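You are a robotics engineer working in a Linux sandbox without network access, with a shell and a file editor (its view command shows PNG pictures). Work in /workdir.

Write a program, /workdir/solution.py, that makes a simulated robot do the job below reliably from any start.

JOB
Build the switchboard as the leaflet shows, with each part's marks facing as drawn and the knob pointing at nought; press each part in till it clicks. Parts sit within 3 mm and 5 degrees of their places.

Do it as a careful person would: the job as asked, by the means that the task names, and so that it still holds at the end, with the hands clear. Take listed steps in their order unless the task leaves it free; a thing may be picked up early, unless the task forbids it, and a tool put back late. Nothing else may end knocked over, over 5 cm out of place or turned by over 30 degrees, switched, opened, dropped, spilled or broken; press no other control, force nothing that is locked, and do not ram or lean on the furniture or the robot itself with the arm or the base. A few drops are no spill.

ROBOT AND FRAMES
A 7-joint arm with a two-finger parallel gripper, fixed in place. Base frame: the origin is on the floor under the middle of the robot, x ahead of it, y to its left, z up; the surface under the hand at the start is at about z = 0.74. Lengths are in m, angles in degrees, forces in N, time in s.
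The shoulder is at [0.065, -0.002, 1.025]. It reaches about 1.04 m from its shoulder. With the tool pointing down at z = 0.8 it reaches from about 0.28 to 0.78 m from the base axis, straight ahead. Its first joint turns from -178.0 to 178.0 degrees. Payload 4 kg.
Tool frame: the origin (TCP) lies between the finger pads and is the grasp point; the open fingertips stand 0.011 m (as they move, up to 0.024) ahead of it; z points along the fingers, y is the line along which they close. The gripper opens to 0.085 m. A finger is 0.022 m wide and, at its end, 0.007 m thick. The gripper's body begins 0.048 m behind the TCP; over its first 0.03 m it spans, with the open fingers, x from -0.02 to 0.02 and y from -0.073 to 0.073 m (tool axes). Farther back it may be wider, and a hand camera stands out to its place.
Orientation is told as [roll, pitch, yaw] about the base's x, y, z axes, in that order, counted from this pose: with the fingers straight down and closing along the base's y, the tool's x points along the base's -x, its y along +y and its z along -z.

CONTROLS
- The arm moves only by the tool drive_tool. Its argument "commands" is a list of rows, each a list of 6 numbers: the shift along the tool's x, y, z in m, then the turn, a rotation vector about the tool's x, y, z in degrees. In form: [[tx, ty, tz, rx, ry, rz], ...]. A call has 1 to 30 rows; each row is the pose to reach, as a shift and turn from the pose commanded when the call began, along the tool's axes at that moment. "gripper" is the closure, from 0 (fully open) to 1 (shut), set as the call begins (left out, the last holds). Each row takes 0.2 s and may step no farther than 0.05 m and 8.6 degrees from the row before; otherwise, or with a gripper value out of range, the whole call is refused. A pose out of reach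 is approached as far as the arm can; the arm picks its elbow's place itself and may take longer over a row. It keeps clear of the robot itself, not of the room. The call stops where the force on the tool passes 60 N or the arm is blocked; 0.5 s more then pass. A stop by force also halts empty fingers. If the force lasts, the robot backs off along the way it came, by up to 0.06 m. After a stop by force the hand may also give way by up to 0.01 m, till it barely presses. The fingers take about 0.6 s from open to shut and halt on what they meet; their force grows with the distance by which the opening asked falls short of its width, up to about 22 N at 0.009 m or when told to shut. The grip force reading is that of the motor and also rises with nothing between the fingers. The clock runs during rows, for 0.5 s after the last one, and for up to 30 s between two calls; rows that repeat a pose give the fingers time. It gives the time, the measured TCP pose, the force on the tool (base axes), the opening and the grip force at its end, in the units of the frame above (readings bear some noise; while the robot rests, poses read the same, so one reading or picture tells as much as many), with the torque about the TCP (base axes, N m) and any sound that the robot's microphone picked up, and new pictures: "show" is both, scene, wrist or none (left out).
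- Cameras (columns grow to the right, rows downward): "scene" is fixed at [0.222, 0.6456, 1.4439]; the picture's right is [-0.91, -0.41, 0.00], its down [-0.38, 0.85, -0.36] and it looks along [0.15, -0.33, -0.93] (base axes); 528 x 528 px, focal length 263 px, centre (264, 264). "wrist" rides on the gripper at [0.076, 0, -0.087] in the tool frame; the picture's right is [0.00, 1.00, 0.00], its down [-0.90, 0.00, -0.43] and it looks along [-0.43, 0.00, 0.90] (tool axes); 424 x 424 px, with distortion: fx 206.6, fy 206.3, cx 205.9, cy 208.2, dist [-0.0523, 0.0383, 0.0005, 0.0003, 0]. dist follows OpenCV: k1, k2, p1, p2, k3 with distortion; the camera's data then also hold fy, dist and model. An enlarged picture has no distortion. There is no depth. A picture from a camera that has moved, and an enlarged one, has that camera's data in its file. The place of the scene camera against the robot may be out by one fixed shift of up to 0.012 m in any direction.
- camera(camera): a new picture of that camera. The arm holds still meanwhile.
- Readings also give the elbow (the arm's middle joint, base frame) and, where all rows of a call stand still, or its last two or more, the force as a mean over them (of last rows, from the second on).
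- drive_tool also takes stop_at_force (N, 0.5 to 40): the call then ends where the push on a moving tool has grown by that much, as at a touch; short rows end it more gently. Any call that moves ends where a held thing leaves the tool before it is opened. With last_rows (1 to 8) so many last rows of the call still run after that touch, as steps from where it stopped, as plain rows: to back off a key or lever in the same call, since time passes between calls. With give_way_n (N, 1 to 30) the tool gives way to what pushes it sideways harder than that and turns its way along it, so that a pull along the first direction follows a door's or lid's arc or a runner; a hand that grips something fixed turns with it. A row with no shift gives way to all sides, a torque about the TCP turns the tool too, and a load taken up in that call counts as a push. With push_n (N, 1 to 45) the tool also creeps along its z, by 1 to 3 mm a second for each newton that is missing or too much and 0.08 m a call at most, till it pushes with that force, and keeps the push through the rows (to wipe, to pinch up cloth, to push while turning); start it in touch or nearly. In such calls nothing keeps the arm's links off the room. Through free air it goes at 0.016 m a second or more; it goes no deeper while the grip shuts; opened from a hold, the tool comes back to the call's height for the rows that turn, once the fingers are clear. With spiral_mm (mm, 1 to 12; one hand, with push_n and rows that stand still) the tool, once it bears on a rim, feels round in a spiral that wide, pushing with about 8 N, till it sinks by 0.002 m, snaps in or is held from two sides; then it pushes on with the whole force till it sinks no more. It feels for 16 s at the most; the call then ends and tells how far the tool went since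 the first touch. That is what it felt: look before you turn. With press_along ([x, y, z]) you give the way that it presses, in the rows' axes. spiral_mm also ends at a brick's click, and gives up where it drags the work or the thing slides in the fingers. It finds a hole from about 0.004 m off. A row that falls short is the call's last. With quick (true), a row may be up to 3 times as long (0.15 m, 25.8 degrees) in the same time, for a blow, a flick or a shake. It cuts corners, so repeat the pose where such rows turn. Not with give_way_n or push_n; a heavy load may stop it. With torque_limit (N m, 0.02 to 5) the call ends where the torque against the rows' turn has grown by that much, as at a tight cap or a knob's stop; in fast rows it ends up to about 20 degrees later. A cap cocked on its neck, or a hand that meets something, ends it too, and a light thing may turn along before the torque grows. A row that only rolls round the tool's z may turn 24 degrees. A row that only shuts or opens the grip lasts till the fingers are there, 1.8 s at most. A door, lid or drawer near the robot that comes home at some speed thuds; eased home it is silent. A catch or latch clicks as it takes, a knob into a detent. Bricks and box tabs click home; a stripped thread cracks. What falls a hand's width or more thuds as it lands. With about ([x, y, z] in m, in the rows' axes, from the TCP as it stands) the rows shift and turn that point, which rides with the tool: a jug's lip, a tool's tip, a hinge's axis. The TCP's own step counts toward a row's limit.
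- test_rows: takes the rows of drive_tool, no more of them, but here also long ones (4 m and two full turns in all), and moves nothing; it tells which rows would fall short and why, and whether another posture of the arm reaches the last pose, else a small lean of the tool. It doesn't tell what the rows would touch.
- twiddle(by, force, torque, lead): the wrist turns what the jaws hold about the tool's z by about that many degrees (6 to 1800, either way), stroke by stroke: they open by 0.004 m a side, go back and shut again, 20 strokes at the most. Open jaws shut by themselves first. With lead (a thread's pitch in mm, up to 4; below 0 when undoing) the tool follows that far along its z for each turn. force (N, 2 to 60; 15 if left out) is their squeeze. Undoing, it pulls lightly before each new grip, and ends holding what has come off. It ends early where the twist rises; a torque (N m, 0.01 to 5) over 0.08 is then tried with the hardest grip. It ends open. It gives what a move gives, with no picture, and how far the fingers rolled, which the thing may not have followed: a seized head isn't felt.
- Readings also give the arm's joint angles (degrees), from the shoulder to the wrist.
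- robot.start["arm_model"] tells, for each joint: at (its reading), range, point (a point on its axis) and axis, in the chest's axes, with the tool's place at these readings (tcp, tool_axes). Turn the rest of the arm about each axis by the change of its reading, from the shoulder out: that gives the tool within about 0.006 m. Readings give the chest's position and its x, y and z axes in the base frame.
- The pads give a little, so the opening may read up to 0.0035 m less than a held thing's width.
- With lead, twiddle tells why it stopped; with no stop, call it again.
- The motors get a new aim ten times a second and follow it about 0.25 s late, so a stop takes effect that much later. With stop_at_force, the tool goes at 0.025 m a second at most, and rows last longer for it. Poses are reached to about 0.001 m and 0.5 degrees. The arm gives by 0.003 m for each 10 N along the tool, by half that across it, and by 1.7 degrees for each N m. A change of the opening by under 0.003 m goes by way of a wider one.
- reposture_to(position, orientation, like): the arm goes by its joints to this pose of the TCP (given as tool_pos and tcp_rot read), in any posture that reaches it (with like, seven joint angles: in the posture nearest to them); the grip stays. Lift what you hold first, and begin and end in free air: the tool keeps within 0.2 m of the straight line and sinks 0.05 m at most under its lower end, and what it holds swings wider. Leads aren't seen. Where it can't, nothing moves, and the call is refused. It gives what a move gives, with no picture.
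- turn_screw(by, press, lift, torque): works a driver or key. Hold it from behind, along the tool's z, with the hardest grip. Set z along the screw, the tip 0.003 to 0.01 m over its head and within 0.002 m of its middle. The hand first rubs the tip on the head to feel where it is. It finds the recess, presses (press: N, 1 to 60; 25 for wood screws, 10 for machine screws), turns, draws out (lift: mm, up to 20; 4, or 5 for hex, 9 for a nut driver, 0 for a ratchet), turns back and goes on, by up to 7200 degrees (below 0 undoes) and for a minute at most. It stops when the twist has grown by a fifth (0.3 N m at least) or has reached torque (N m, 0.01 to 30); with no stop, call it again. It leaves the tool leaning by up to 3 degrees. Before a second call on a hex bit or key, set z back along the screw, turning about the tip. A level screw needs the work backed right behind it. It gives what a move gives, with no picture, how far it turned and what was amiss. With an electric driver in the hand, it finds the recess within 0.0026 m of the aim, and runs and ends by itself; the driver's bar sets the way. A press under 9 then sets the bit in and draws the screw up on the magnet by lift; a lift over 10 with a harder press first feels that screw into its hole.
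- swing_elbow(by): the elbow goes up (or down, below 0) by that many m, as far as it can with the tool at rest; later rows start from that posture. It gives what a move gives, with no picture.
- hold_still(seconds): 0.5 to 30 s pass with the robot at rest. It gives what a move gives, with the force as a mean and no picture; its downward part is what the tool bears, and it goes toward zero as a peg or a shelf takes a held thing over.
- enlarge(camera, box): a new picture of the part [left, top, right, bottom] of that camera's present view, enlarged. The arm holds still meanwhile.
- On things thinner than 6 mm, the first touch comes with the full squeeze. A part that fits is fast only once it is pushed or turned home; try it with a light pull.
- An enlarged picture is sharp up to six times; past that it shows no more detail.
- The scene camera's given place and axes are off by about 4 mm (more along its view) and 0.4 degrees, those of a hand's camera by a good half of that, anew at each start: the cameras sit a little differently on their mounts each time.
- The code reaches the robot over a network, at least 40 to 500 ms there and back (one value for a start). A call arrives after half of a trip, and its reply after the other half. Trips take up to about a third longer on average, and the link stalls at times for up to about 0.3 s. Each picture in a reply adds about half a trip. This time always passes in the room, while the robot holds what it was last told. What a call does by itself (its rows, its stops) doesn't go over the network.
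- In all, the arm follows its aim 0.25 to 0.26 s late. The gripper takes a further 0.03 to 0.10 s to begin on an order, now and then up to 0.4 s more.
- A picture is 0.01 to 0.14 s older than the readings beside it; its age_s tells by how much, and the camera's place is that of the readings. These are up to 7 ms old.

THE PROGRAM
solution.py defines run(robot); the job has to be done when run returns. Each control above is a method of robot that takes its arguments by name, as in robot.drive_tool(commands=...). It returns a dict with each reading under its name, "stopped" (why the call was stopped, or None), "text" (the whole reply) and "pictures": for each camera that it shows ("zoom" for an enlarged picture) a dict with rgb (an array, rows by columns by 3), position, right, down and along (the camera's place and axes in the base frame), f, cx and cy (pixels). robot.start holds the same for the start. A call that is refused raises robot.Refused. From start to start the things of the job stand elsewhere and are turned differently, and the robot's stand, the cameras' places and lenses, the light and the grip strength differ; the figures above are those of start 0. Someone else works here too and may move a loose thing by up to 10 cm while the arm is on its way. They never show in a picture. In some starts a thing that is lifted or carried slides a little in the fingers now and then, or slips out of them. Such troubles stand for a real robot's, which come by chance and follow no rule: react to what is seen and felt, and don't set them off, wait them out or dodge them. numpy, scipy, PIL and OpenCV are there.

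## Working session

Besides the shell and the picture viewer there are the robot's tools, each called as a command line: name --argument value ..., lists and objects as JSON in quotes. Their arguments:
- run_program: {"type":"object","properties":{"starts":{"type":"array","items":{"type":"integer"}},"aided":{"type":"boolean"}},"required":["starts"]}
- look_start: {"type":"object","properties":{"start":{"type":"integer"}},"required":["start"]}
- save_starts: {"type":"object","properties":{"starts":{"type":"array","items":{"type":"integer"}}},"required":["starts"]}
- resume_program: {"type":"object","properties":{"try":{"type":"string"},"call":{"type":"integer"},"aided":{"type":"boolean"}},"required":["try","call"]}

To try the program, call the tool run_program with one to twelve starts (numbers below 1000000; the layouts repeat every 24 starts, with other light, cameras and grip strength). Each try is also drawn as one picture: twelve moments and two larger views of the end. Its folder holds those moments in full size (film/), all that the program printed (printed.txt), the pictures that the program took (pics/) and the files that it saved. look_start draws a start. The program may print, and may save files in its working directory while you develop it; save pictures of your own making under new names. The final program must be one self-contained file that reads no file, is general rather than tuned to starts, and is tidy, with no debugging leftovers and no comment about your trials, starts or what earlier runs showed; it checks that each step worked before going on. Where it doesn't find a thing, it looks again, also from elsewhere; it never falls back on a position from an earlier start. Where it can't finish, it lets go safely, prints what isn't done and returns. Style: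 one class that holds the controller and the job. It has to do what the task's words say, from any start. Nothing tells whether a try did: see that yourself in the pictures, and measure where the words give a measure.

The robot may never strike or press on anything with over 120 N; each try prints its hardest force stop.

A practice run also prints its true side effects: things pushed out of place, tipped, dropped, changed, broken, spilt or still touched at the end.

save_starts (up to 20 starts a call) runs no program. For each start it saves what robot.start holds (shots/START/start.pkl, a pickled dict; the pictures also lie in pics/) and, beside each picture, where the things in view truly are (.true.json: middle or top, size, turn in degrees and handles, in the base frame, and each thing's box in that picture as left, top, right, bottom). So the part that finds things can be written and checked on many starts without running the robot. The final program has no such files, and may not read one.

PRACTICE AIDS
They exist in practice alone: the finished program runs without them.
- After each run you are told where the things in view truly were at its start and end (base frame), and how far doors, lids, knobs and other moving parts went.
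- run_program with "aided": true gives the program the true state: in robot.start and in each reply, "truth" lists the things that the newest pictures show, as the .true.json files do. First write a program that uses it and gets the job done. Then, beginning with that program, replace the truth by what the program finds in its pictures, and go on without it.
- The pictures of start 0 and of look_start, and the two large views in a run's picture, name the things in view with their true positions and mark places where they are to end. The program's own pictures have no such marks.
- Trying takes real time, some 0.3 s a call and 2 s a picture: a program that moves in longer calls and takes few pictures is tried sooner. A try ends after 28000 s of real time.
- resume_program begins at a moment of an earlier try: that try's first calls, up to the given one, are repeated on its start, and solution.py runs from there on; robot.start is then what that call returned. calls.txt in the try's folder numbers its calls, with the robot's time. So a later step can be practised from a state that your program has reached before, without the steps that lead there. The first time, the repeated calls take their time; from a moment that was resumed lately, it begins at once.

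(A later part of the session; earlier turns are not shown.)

run_program --starts '[49,50,54,56,38,39,40,41,42,43,44,45]'

```text
start 49: the program ran to its end; ended at 554 s after 331 calls; force stops 0; side effects: none; picture: runs/023_start49/film.png
truly, at the start (base frame, m): green earth terminal middle [0.534, -0.344, 0.748], turned 173.0 degrees; blue neutral terminal middle [0.666, -0.242, 0.748], turned -117.0 degrees; grid frame middle [0.77, 0.205, 0.745], turned -96.0 degrees; socket module middle [0.434, 0.321, 0.757], turned 17.0 degrees; rocker switch middle [0.641, 0.261, 0.759], turned -43.0 degrees; rocker switch middle [0.571, 0.166, 0.759], turned -60.0 degrees; fan regulator middle [0.545, 0.33, 0.762], turned -94.0 degrees; rocker switch middle [0.643, 0.115, 0.759], turned 136.0 degrees; rocker switch middle [0.398, 0.156, 0.759], turned 107.0 degrees; fuse module middle [0.632, 0.364, 0.757], turned 14.0 degrees; red indicator middle [0.473, 0.053, 0.759], turned 161.0 degrees; bell push middle [0.615, -0.231, 0.76], turned -165.0 degrees; usb module middle [0.628, -0.313, 0.757], turned 176.0 degrees; usb module middle [0.464, -0.257, 0.757], turned 35.0 degrees; rocker switch middle [0.503, 0.178, 0.759], turned 31.0 degrees; socket module middle [0.854, -0.069, 0.757], turned 4.0 degrees
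truly, at the end (base frame, m): green earth terminal middle [0.645, 0.0, 0.752], turned -90.0 degrees; blue neutral terminal middle [0.645, -0.1, 0.752], turned -90.0 degrees; grid frame middle [0.645, -0.05, 0.784], turned -90.0 degrees; socket module middle [0.683, 0.018, 0.781], turned -90.0 degrees; rocker switch middle [0.641, 0.261, 0.759], turned -43.0 degrees; rocker switch middle [0.571, 0.166, 0.759], turned -60.0 degrees; fan regulator middle [0.683, -0.072, 0.786], turned -90.0 degrees; rocker switch middle [0.641, 0.119, 0.76], turned 143.0 degrees; rocker switch middle [0.398, 0.156, 0.759], turned 107.0 degrees; fuse module middle [0.632, 0.364, 0.757], turned 14.0 degrees; red indicator middle [0.473, 0.053, 0.759], turned 161.0 degrees; bell push middle [0.615, -0.231, 0.76], turned -165.0 degrees; usb module middle [0.628, -0.313, 0.757], turned 176.0 degrees; usb module middle [0.464, -0.257, 0.757], turned 35.0 degrees; rocker switch middle [0.503, 0.178, 0.759], turned 31.0 degrees; socket module middle [0.663, 0.014, 0.816], turned -50.0 degrees
the socket was not found

start 50: the program ran to its end; ended at 731 s after 450 calls; force stops 0; side effects: none; picture: runs/023_start50/film.png
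truly, at the start (base frame, m): green earth terminal middle [0.874, -0.125, 0.748], turned 56.0 degrees; blue neutral terminal middle [0.505, -0.329, 0.748], turned 111.0 degrees; grid frame middle [0.792, 0.239, 0.745], turned -1.0 degrees; socket module middle [0.667, 0.406, 0.757], turned 54.0 degrees; rocker switch middle [0.582, 0.269, 0.759], turned -43.0 degrees; rocker switch middle [0.621, 0.196, 0.759], turned -93.0 degrees; fan regulator middle [0.491, 0.374, 0.762], turned 135.0 degrees; rocker switch middle [0.713, 0.127, 0.759], turned -89.0 degrees; rocker switch middle [0.347, 0.17, 0.759], turned 126.0 degrees; fuse module middle [0.465, 0.0, 0.757], turned 106.0 degrees; red indicator middle [0.46, -0.453, 0.759], turned 163.0 degrees; bell push middle [0.461, -0.047, 0.76], turned -100.0 degrees; usb module middle [0.776, 0.017, 0.757], turned -169.0 degrees; usb module middle [0.443, -0.133, 0.757], turned 133.0 degrees; rocker switch middle [0.556, 0.11, 0.759], turned -132.0 degrees; socket module middle [0.587, -0.318, 0.757], turned 173.0 degrees
truly, at the end (base frame, m): grid frame middle [0.645, -0.05, 0.784], turned -90.0 degrees; socket module middle [0.607, -0.118, 0.781], turned -90.0 degrees; rocker switch middle [0.682, -0.107, 0.783], turned -90.0 degrees; rocker switch middle [0.682, -0.129, 0.783], turned -90.0 degrees; fan regulator middle [0.682, -0.073, 0.786], turned -90.0 degrees; rocker switch middle [0.607, -0.084, 0.783], turned -90.0 degrees; rocker switch middle [0.682, -0.017, 0.783], turned -90.0 degrees; fuse module middle [0.608, 0.029, 0.781], turned 90.0 degrees; red indicator middle [0.608, 0.006, 0.782], turned -90.0 degrees; bell push middle [0.607, -0.016, 0.783], turned -90.0 degrees; usb module middle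 [0.607, -0.039, 0.781], turned -90.0 degrees; usb module middle [0.607, -0.061, 0.781], turned -90.0 degrees; rocker switch middle [0.682, -0.039, 0.783], turned -90.0 degrees; socket module middle [0.683, 0.017, 0.781], turned -90.0 degrees; regulator knob middle [0.682, -0.073, 0.807], turned -89.0 degrees; fuse carrier middle [0.608, 0.029, 0.797], turned -90.0 degrees

start 54: the program ran to its end; ended at 714 s after 409 calls; force stops 0; side effects: none; picture: runs/023_start54/film.png
truly, at the start (base frame, m): green earth terminal middle [0.775, -0.186, 0.748], turned 135.0 degrees; blue neutral terminal middle [0.526, -0.323, 0.748], turned -42.0 degrees; grid frame middle [0.845, 0.196, 0.745], turned -169.0 degrees; socket module middle [0.662, 0.341, 0.757], turned 39.0 degrees; rocker switch middle [0.56, 0.082, 0.759], turned -109.0 degrees; rocker switch middle [0.666, 0.186, 0.759], turned -97.0 degrees; fan regulator middle [0.488, -0.044, 0.762], turned 105.0 degrees; rocker switch middle [0.662, 0.081, 0.759], turned -103.0 degrees; rocker switch middle [0.368, 0.151, 0.759], turned 41.0 degrees; fuse module middle [0.48, -0.203, 0.757], turned 84.0 degrees; red indicator middle [0.545, -0.259, 0.759], turned -28.0 degrees; bell push middle [0.397, -0.164, 0.76], turned 74.0 degrees; usb module middle [0.47, -0.108, 0.757], turned 60.0 degrees; usb module middle [0.401, -0.451, 0.757], turned 53.0 degrees; rocker switch middle [0.365, 0.027, 0.759], turned -2.0 degrees; socket module middle [0.623, -0.407, 0.757], turned 85.0 degrees
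truly, at the end (base frame, m): grid frame middle [0.645, -0.1, 0.784], turned -90.0 degrees; socket module middle [0.683, -0.033, 0.781], turned -90.0 degrees; rocker switch middle [0.607, -0.134, 0.783], turned -91.0 degrees; rocker switch middle [0.682, -0.179, 0.783], turned -90.0 degrees; fan regulator middle [0.682, -0.123, 0.786], turned -90.0 degrees; rocker switch middle [0.682, -0.157, 0.783], turned -90.0 degrees; rocker switch middle [0.682, -0.089, 0.783], turned -90.0 degrees; fuse module middle [0.608, -0.021, 0.781], turned 90.0 degrees; red indicator middle [0.608, -0.044, 0.782], turned -89.0 degrees; bell push middle [0.608, -0.066, 0.783], turned 90.0 degrees; usb module middle [0.607, -0.111, 0.781], turned -90.0 degrees; usb module middle [0.607, -0.089, 0.781], turned -90.0 degrees; rocker switch middle [0.683, -0.067, 0.783], turned -89.0 degrees; socket module middle [0.607, -0.168, 0.781], turned -90.0 degrees; regulator knob middle [0.682, -0.123, 0.807], turned -91.0 degrees; fuse carrier middle [0.608, -0.021, 0.797], turned -90.0 degrees

start 56: the program ran to its end; ended at 1121 s after 524 calls; force stops 0; side effects: none; picture: runs/023_start56/film.png
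truly, at the start (base frame, m): green earth terminal middle [0.54, -0.112, 0.748], turned -65.0 degrees; blue neutral terminal middle [0.779, -0.103, 0.748], turned -68.0 degrees; grid frame middle [0.767, 0.249, 0.745], turned 88.0 degrees; socket module middle [0.446, 0.428, 0.757], turned -49.0 degrees; rocker switch middle [0.541, 0.273, 0.759], turned 104.0 degrees; rocker switch middle [0.626, 0.231, 0.759], turned -99.0 degrees; fan regulator middle [0.672, 0.448, 0.762], turned 100.0 degrees; rocker switch middle [0.604, 0.164, 0.759], turned 77.0 degrees; rocker switch middle [0.373, 0.246, 0.759], turned -35.0 degrees; fuse module middle [0.381, -0.004, 0.757], turned 0.0 degrees; red indicator middle [0.456, -0.316, 0.759], turned 69.0 degrees; bell push middle [0.738, 0.047, 0.76], turned 166.0 degrees; usb module middle [0.521, 0.069, 0.757], turned 164.0 degrees; usb module middle [0.843, 0.007, 0.757], turned 101.0 degrees; rocker switch middle [0.367, 0.165, 0.759], turned 48.0 degrees; socket module middle [0.593, -0.301, 0.757], turned -33.0 degrees
truly, at the end (base frame, m): green earth terminal middle [0.645, 0.05, 0.752], turned -89.0 degrees; grid frame middle [0.645, 0.0, 0.784], turned -90.0 degrees; socket module middle [0.682, 0.068, 0.781], turned -90.0 degrees; rocker switch middle [0.588, 0.152, 0.758], turned -11.0 degrees; fan regulator middle [0.683, -0.022, 0.786], turned -90.0 degrees; rocker switch middle [0.648, -0.019, 0.806], turned -8.0 degrees; rocker switch middle [0.682, 0.011, 0.783], turned -90.0 degrees; fuse module middle [0.381, -0.004, 0.757], turned 0.0 degrees; red indicator middle [0.456, -0.316, 0.759], turned 69.0 degrees; bell push middle [0.738, 0.047, 0.76], turned 166.0 degrees; usb module middle [0.521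, 0.069, 0.757], turned 164.0 degrees; usb module middle [0.843, 0.007, 0.757], turned 101.0 degrees; rocker switch middle [0.682, 0.034, 0.783], turned -89.0 degrees; socket module middle [0.608, -0.068, 0.781], turned -89.0 degrees; regulator knob middle [0.599, -0.218, 0.748], turned 30.0 degrees; fuse carrier middle [0.455, -0.076, 0.752], turned -100.0 degrees
the rocker was not found

start 38: the program ran to its end; ended at 906 s after 492 calls; force stops 0; side effects: none; picture: runs/023_start38/film.png
truly, at the start (base frame, m): green earth terminal middle [0.786, -0.085, 0.748], turned 69.0 degrees; blue neutral terminal middle [0.815, 0.116, 0.748], turned -164.0 degrees; grid frame middle [0.794, 0.295, 0.745], turned -92.0 degrees; socket module middle [0.431, 0.031, 0.757], turned 164.0 degrees; rocker switch middle [0.666, 0.312, 0.759], turned -71.0 degrees; rocker switch middle [0.66, 0.237, 0.759], turned -84.0 degrees; fan regulator middle [0.67, 0.405, 0.762], turned 94.0 degrees; rocker switch middle [0.515, 0.1, 0.759], turned -88.0 degrees; rocker switch middle [0.332, 0.187, 0.759], turned -5.0 degrees; fuse module middle [0.5, 0.161, 0.757], turned -98.0 degrees; red indicator middle [0.41, -0.2, 0.759], turned 123.0 degrees; bell push middle [0.829, -0.205, 0.76], turned 143.0 degrees; usb module middle [0.439, -0.361, 0.757], turned 57.0 degrees; usb module middle [0.487, -0.296, 0.757], turned 87.0 degrees; rocker switch middle [0.559, 0.265, 0.759], turned -92.0 degrees; socket module middle [0.615, -0.226, 0.757], turned -104.0 degrees
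truly, at the end (base frame, m): grid frame middle [0.645, 0.0, 0.784], turned -90.0 degrees; socket module middle [0.683, 0.067, 0.781], turned -90.0 degrees; rocker switch middle [0.607, -0.034, 0.783], turned -90.0 degrees; rocker switch middle [0.682, -0.079, 0.783], turned -90.0 degrees; fan regulator middle [0.682, -0.023, 0.786], turned -90.0 degrees; rocker switch middle [0.683, 0.011, 0.783], turned -91.0 degrees; rocker switch middle [0.683, 0.034, 0.783], turned -90.0 degrees; fuse module middle [0.608, 0.079, 0.781], turned -90.0 degrees; red indicator middle [0.608, 0.056, 0.782], turned 90.0 degrees; bell push middle [0.608, 0.034, 0.783], turned 90.0 degrees; usb module middle [0.607, 0.012, 0.781], turned -90.0 degrees; usb module middle [0.607, -0.011, 0.781], turned -90.0 degrees; rocker switch middle [0.682, -0.056, 0.783], turned -90.0 degrees; socket module middle [0.607, -0.067, 0.781], turned -90.0 degrees; regulator knob middle [0.682, -0.023, 0.807], turned -91.0 degrees; fuse carrier middle [0.608, 0.079, 0.797], turned 90.0 degrees

start 39: the program ran to its end; ended at 739 s after 441 calls; force stops 0; side effects: none; picture: runs/023_start39/film.png
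truly, at the start (base frame, m): green earth terminal middle [0.397, -0.239, 0.748], turned -95.0 degrees; blue neutral terminal middle [0.505, -0.242, 0.748], turned -53.0 degrees; grid frame middle [0.764, 0.23, 0.745], turned -97.0 degrees; socket module middle [0.57, 0.44, 0.757], turned -123.0 degrees; rocker switch middle [0.605, 0.238, 0.759], turned -79.0 degrees; rocker switch middle [0.615, 0.189, 0.759], turned -97.0 degrees; fan regulator middle [0.497, 0.027, 0.762], turned -63.0 degrees; rocker switch middle [0.526, 0.096, 0.759], turned -106.0 degrees; rocker switch middle [0.36, 0.12, 0.759], turned 59.0 degrees; fuse module middle [0.585, 0.316, 0.757], turned 140.0 degrees; red indicator middle [0.817, -0.067, 0.759], turned -7.0 degrees; bell push middle [0.771, 0.012, 0.76], turned -47.0 degrees; usb module middle [0.649, -0.349, 0.757], turned 14.0 degrees; usb module middle [0.464, -0.051, 0.757], turned -42.0 degrees; rocker switch middle [0.541, 0.177, 0.759], turned 90.0 degrees; socket module middle [0.549, -0.334, 0.757], turned 55.0 degrees
truly, at the end (base frame, m): grid frame middle [0.645, -0.05, 0.784], turned -90.0 degrees; socket module middle [0.683, 0.017, 0.781], turned -90.0 degrees; rocker switch middle [0.607, -0.084, 0.783], turned -90.0 degrees; rocker switch middle [0.682, -0.129, 0.783], turned -90.0 degrees; fan regulator middle [0.682, -0.073, 0.786], turned -90.0 degrees; rocker switch middle [0.682, -0.039, 0.783], turned -90.0 degrees; rocker switch middle [0.682, -0.017, 0.783], turned -90.0 degrees; fuse module middle [0.608, 0.029, 0.781], turned 90.0 degrees; red indicator middle [0.608, 0.006, 0.782], turned -89.0 degrees; bell push middle [0.607, -0.016, 0.783], turned -89.0 degrees; usb module middle [0.607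, -0.039, 0.781], turned -90.0 degrees; usb module middle [0.607, -0.061, 0.781], turned -90.0 degrees; rocker switch middle [0.682, -0.107, 0.783], turned -90.0 degrees; socket module middle [0.607, -0.118, 0.781], turned -90.0 degrees; regulator knob middle [0.682, -0.073, 0.807], turned -91.0 degrees; fuse carrier middle [0.608, 0.028, 0.797], turned 90.0 degrees

start 40: the program ran to its end; ended at 952 s after 557 calls; force stops 0; side effects: none; picture: runs/023_start40/film.png
truly, at the start (base frame, m): green earth terminal middle [0.601, -0.328, 0.748], turned 114.0 degrees; blue neutral terminal middle [0.478, 0.028, 0.748], turned 165.0 degrees; grid frame middle [0.813, 0.226, 0.745], turned -93.0 degrees; socket module middle [0.542, 0.137, 0.757], turned -37.0 degrees; rocker switch middle [0.65, 0.238, 0.759], turned -93.0 degrees; rocker switch middle [0.645, 0.184, 0.759], turned -92.0 degrees; fan regulator middle [0.547, 0.426, 0.762], turned 54.0 degrees; rocker switch middle [0.617, 0.131, 0.759], turned -116.0 degrees; rocker switch middle [0.499, 0.247, 0.759], turned 39.0 degrees; fuse module middle [0.446, 0.204, 0.757], turned -179.0 degrees; red indicator middle [0.839, -0.122, 0.759], turned -143.0 degrees; bell push middle [0.387, -0.142, 0.76], turned -9.0 degrees; usb module middle [0.444, -0.173, 0.757], turned -15.0 degrees; usb module middle [0.545, -0.26, 0.757], turned 167.0 degrees; rocker switch middle [0.321, 0.051, 0.759], turned 34.0 degrees; socket module middle [0.502, -0.351, 0.757], turned -159.0 degrees
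truly, at the end (base frame, m): grid frame middle [0.645, -0.05, 0.784], turned -90.0 degrees; socket module middle [0.608, -0.118, 0.781], turned -90.0 degrees; rocker switch middle [0.607, -0.084, 0.783], turned -89.0 degrees; rocker switch middle [0.683, -0.106, 0.783], turned -90.0 degrees; fan regulator middle [0.682, -0.073, 0.786], turned -89.0 degrees; rocker switch middle [0.683, -0.129, 0.783], turned -90.0 degrees; rocker switch middle [0.682, -0.016, 0.783], turned -90.0 degrees; fuse module middle [0.607, 0.028, 0.781], turned 91.0 degrees; red indicator middle [0.607, 0.006, 0.782], turned -90.0 degrees; bell push middle [0.607, -0.017, 0.783], turned 90.0 degrees; usb module middle [0.607, -0.062, 0.781], turned -89.0 degrees; usb module middle [0.607, -0.039, 0.781], turned -90.0 degrees; rocker switch middle [0.682, -0.039, 0.783], turned -89.0 degrees; socket module middle [0.682, 0.017, 0.781], turned -90.0 degrees; regulator knob middle [0.682, -0.073, 0.807], turned -91.0 degrees; fuse carrier middle [0.608, 0.029, 0.798], turned 91.0 degrees

start 41: the program ran to its end; ended at 881 s after 537 calls; force stops 0; side effects: none; picture: runs/023_start41/film.png
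truly, at the start (base frame, m): green earth terminal middle [0.371, 0.015, 0.748], turned -71.0 degrees; blue neutral terminal middle [0.789, -0.022, 0.748], turned 112.0 degrees; grid frame middle [0.755, 0.33, 0.745], turned -92.0 degrees; socket module middle [0.439, 0.31, 0.757], turned -116.0 degrees; rocker switch middle [0.599, 0.285, 0.759], turned -119.0 degrees; rocker switch middle [0.537, 0.193, 0.759], turned -169.0 degrees; fan regulator middle [0.7, 0.16, 0.762], turned 96.0 degrees; rocker switch middle [0.628, 0.124, 0.759], turned 146.0 degrees; rocker switch middle [0.388, 0.171, 0.759], turned 23.0 degrees; fuse module middle [0.425, -0.104, 0.757], turned 1.0 degrees; red indicator middle [0.453, 0.025, 0.759], turned 46.0 degrees; bell push middle [0.651, -0.276, 0.76], turned -124.0 degrees; usb module middle [0.67, -0.337, 0.757], turned 175.0 degrees; usb module middle [0.545, -0.481, 0.757], turned 69.0 degrees; rocker switch middle [0.411, 0.089, 0.759], turned -46.0 degrees; socket module middle [0.456, -0.21, 0.757], turned 57.0 degrees
truly, at the end (base frame, m): grid frame middle [0.645, -0.05, 0.784], turned -90.0 degrees; socket module middle [0.607, -0.118, 0.781], turned -90.0 degrees; rocker switch middle [0.607, -0.084, 0.783], turned -90.0 degrees; rocker switch middle [0.682, -0.107, 0.783], turned -90.0 degrees; fan regulator middle [0.682, -0.073, 0.786], turned -90.0 degrees; rocker switch middle [0.682, -0.129, 0.783], turned -90.0 degrees; rocker switch middle [0.682, -0.039, 0.783], turned -90.0 degrees; fuse module middle [0.608, 0.029, 0.781], turned 90.0 degrees; red indicator middle [0.608, 0.006, 0.782], turned 90.0 degrees; bell push middle [0.608, -0.016, 0.783], turned -90.0 degrees; usb module middle [0.607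, -0.039, 0.781], turned -90.0 degrees; usb module middle [0.607, -0.061, 0.781], turned -90.0 degrees; rocker switch middle [0.683, -0.017, 0.783], turned -90.0 degrees; socket module middle [0.683, 0.017, 0.781], turned -90.0 degrees; regulator knob middle [0.682, -0.073, 0.807], turned -89.0 degrees; fuse carrier middle [0.608, 0.029, 0.798], turned 91.0 degrees

start 42: the program ran to its end; ended at 503 s after 251 calls; force stops 0; side effects: none; picture: runs/023_start42/film.png
truly, at the start (base frame, m): green earth terminal middle [0.377, 0.44, 0.748], turned 144.0 degrees; blue neutral terminal middle [0.675, 0.235, 0.748], turned -97.0 degrees; grid frame middle [0.503, 0.673, 0.745], turned -66.0 degrees; socket module middle [0.268, 0.603, 0.757], turned -106.0 degrees; rocker switch middle [0.361, 0.549, 0.759], turned -71.0 degrees; rocker switch middle [0.42, 0.541, 0.759], turned 137.0 degrees; fan regulator middle [0.225, 0.49, 0.762], turned 151.0 degrees; rocker switch middle [0.437, 0.497, 0.759], turned -43.0 degrees; rocker switch middle [0.296, 0.465, 0.759], turned -144.0 degrees; fuse module middle [0.47, 0.288, 0.757], turned 64.0 degrees; red indicator middle [0.495, 0.212, 0.759], turned 93.0 degrees; bell push middle [0.722, 0.307, 0.76], turned -155.0 degrees; usb module middle [0.539, 0.153, 0.757], turned 50.0 degrees; usb module middle [0.549, 0.258, 0.757], turned -178.0 degrees; rocker switch middle [0.382, 0.278, 0.759], turned 50.0 degrees; socket module middle [0.779, 0.235, 0.757], turned -88.0 degrees
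truly, at the end (base frame, m): grid frame middle [0.598, 0.385, 0.784], turned -45.0 degrees; socket module middle [0.576, 0.46, 0.781], turned -45.0 degrees; rocker switch middle [0.361, 0.549, 0.759], turned -71.0 degrees; rocker switch middle [0.42, 0.541, 0.759], turned 137.0 degrees; fan regulator middle [0.64, 0.396, 0.786], turned -45.0 degrees; rocker switch middle [0.664, 0.372, 0.783], turned -45.0 degrees; rocker switch middle [0.616, 0.42, 0.783], turned -45.0 degrees; fuse module middle [0.47, 0.288, 0.757], turned 64.0 degrees; red indicator middle [0.495, 0.212, 0.759], turned 93.0 degrees; bell push middle [0.722, 0.307, 0.76], turned -155.0 degrees; usb module middle [0.539, 0.153, 0.757], turned 50.0 degrees; usb module middle [0.549, 0.258, 0.757], turned -178.0 degrees; rocker switch middle [0.6, 0.436, 0.783], turned -45.0 degrees; socket module middle [0.619, 0.311, 0.781], turned -45.0 degrees; regulator knob middle [0.592, 0.169, 0.748], turned -47.0 degrees; fuse carrier middle [0.479, 0.08, 0.752], turned -65.0 degrees
the rocker is out of reach

start 43: the program ran to its end; ended at 794 s after 475 calls; force stops 0; side effects: none; picture: runs/023_start43/film.png
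truly, at the start (base frame, m): green earth terminal middle [0.459, -0.102, 0.748], turned -32.0 degrees; blue neutral terminal middle [0.802, -0.208, 0.748], turned 54.0 degrees; grid frame middle [0.858, 0.265, 0.745], turned -90.0 degrees; socket module middle [0.553, 0.062, 0.757], turned -63.0 degrees; rocker switch middle [0.676, 0.213, 0.759], turned -82.0 degrees; rocker switch middle [0.662, 0.155, 0.759], turned -73.0 degrees; fan regulator middle [0.476, 0.083, 0.762], turned -42.0 degrees; rocker switch middle [0.748, 0.077, 0.759], turned -107.0 degrees; rocker switch middle [0.6, 0.204, 0.759], turned -85.0 degrees; fuse module middle [0.846, -0.023, 0.757], turned -45.0 degrees; red indicator middle [0.486, -0.183, 0.759], turned 165.0 degrees; bell push middle [0.715, -0.265, 0.76], turned -125.0 degrees; usb module middle [0.518, -0.259, 0.757], turned -52.0 degrees; usb module middle [0.555, -0.385, 0.757], turned -171.0 degrees; rocker switch middle [0.343, 0.105, 0.759], turned 93.0 degrees; socket module middle [0.356, -0.278, 0.757], turned -148.0 degrees
truly, at the end (base frame, m): grid frame middle [0.645, -0.1, 0.784], turned -90.0 degrees; socket module middle [0.607, -0.167, 0.781], turned -90.0 degrees; rocker switch middle [0.682, -0.179, 0.783], turned -90.0 degrees; rocker switch middle [0.682, -0.156, 0.783], turned -90.0 degrees; fan regulator middle [0.682, -0.123, 0.786], turned -90.0 degrees; rocker switch middle [0.607, -0.134, 0.783], turned -90.0 degrees; rocker switch middle [0.683, -0.089, 0.783], turned -89.0 degrees; fuse module middle [0.608, -0.021, 0.781], turned -90.0 degrees; red indicator middle [0.608, -0.044, 0.782], turned -90.0 degrees; bell push middle [0.608, -0.066, 0.783], turned -90.0 degrees; usb module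 middle [0.607, -0.111, 0.781], turned -90.0 degrees; usb module middle [0.608, -0.089, 0.781], turned -90.0 degrees; rocker switch middle [0.683, -0.066, 0.783], turned -90.0 degrees; socket module middle [0.683, -0.033, 0.781], turned -90.0 degrees; regulator knob middle [0.682, -0.123, 0.807], turned -89.0 degrees; fuse carrier middle [0.608, -0.021, 0.797], turned 90.0 degrees

start 44: the program ran to its end; ended at 526 s after 251 calls; force stops 0; side effects: none; picture: runs/023_start44/film.png
truly, at the start (base frame, m): green earth terminal middle [0.409, 0.25, 0.748], turned -152.0 degrees; blue neutral terminal middle [0.71, 0.244, 0.748], turned 45.0 degrees; grid frame middle [0.522, 0.685, 0.745], turned 133.0 degrees; socket module middle [0.217, 0.67, 0.757], turned -9.0 degrees; rocker switch middle [0.395, 0.623, 0.759], turned -57.0 degrees; rocker switch middle [0.453, 0.542, 0.759], turned -47.0 degrees; fan regulator middle [0.287, 0.499, 0.762], turned -146.0 degrees; rocker switch middle [0.405, 0.501, 0.759], turned -120.0 degrees; rocker switch middle [0.314, 0.566, 0.759], turned 52.0 degrees; fuse module middle [0.345, 0.291, 0.757], turned -76.0 degrees; red indicator middle [0.43, 0.376, 0.759], turned 27.0 degrees; bell push middle [0.709, 0.107, 0.76], turned 133.0 degrees; usb module middle [0.767, 0.517, 0.757], turned -55.0 degrees; usb module middle [0.499, 0.311, 0.757], turned 70.0 degrees; rocker switch middle [0.312, 0.419, 0.759], turned 12.0 degrees; socket module middle [0.495, 0.206, 0.757], turned 76.0 degrees
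truly, at the end (base frame, m): grid frame middle [0.597, 0.385, 0.784], turned -45.0 degrees; socket module middle [0.576, 0.46, 0.781], turned -45.0 degrees; rocker switch middle [0.395, 0.623, 0.759], turned -57.0 degrees; rocker switch middle [0.664, 0.372, 0.783], turned -45.0 degrees; fan regulator middle [0.64, 0.396, 0.786], turned -45.0 degrees; rocker switch middle [0.562, 0.573, 0.751], turned -35.0 degrees; rocker switch middle [0.616, 0.42, 0.783], turned -45.0 degrees; fuse module middle [0.345, 0.291, 0.757], turned -76.0 degrees; red indicator middle [0.43, 0.376, 0.759], turned 27.0 degrees; bell push middle [0.709, 0.107, 0.76], turned 133.0 degrees; usb module middle [0.767, 0.517, 0.757], turned -55.0 degrees; usb module middle [0.499, 0.311, 0.757], turned 70.0 degrees; rocker switch middle [0.6, 0.436, 0.783], turned -45.0 degrees; socket module middle [0.619, 0.311, 0.781], turned -44.0 degrees; regulator knob middle [0.679, 0.149, 0.748], turned -96.0 degrees; fuse carrier middle [0.602, 0.2, 0.752], turned 129.0 degrees
the rocker is out of reach

start 45: the program ran to its end; ended at 857 s after 446 calls; force stops 0; side effects: none; picture: runs/023_start45/film.png
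truly, at the start (base frame, m): green earth terminal middle [0.651, -0.302, 0.748], turned -64.0 degrees; blue neutral terminal middle [0.509, 0.142, 0.748], turned 94.0 degrees; grid frame middle [0.803, 0.25, 0.745], turned -77.0 degrees; socket module middle [0.617, 0.397, 0.757], turned -118.0 degrees; rocker switch middle [0.653, 0.275, 0.759], turned -69.0 degrees; rocker switch middle [0.565, 0.179, 0.759], turned -92.0 degrees; fan regulator middle [0.489, 0.065, 0.762], turned -97.0 degrees; rocker switch middle [0.595, 0.121, 0.759], turned -156.0 degrees; rocker switch middle [0.452, 0.243, 0.759], turned 138.0 degrees; fuse module middle [0.82, 0.021, 0.757], turned 100.0 degrees; red indicator middle [0.515, -0.188, 0.759], turned 75.0 degrees; bell push middle [0.588, -0.397, 0.76], turned 61.0 degrees; usb module middle [0.467, -0.053, 0.757], turned 99.0 degrees; usb module middle [0.617, -0.245, 0.757], turned 79.0 degrees; rocker switch middle [0.411, 0.111, 0.759], turned -35.0 degrees; socket module middle [0.541, -0.263, 0.757], turned -130.0 degrees
truly, at the end (base frame, m): grid frame middle [0.645, -0.05, 0.784], turned -90.0 degrees; socket module middle [0.608, -0.118, 0.781], turned -90.0 degrees; rocker switch middle [0.683, -0.129, 0.783], turned -90.0 degrees; rocker switch middle [0.683, -0.106, 0.783], turned -90.0 degrees; fan regulator middle [0.682, -0.073, 0.786], turned -90.0 degrees; rocker switch middle [0.607, -0.084, 0.783], turned -90.0 degrees; rocker switch middle [0.682, -0.039, 0.783], turned -90.0 degrees; fuse module middle [0.607, 0.028, 0.781], turned 90.0 degrees; red indicator middle [0.607, 0.006, 0.782], turned 90.0 degrees; bell push middle [0.607, -0.017, 0.783], turned 90.0 degrees; usb module middle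 [0.607, -0.062, 0.781], turned -90.0 degrees; usb module middle [0.607, -0.039, 0.781], turned -90.0 degrees; rocker switch middle [0.682, -0.016, 0.783], turned -90.0 degrees; socket module middle [0.682, 0.017, 0.781], turned -90.0 degrees; regulator knob middle [0.682, -0.073, 0.807], turned -89.0 degrees; fuse carrier middle [0.608, 0.028, 0.797], turned 90.0 degrees
```

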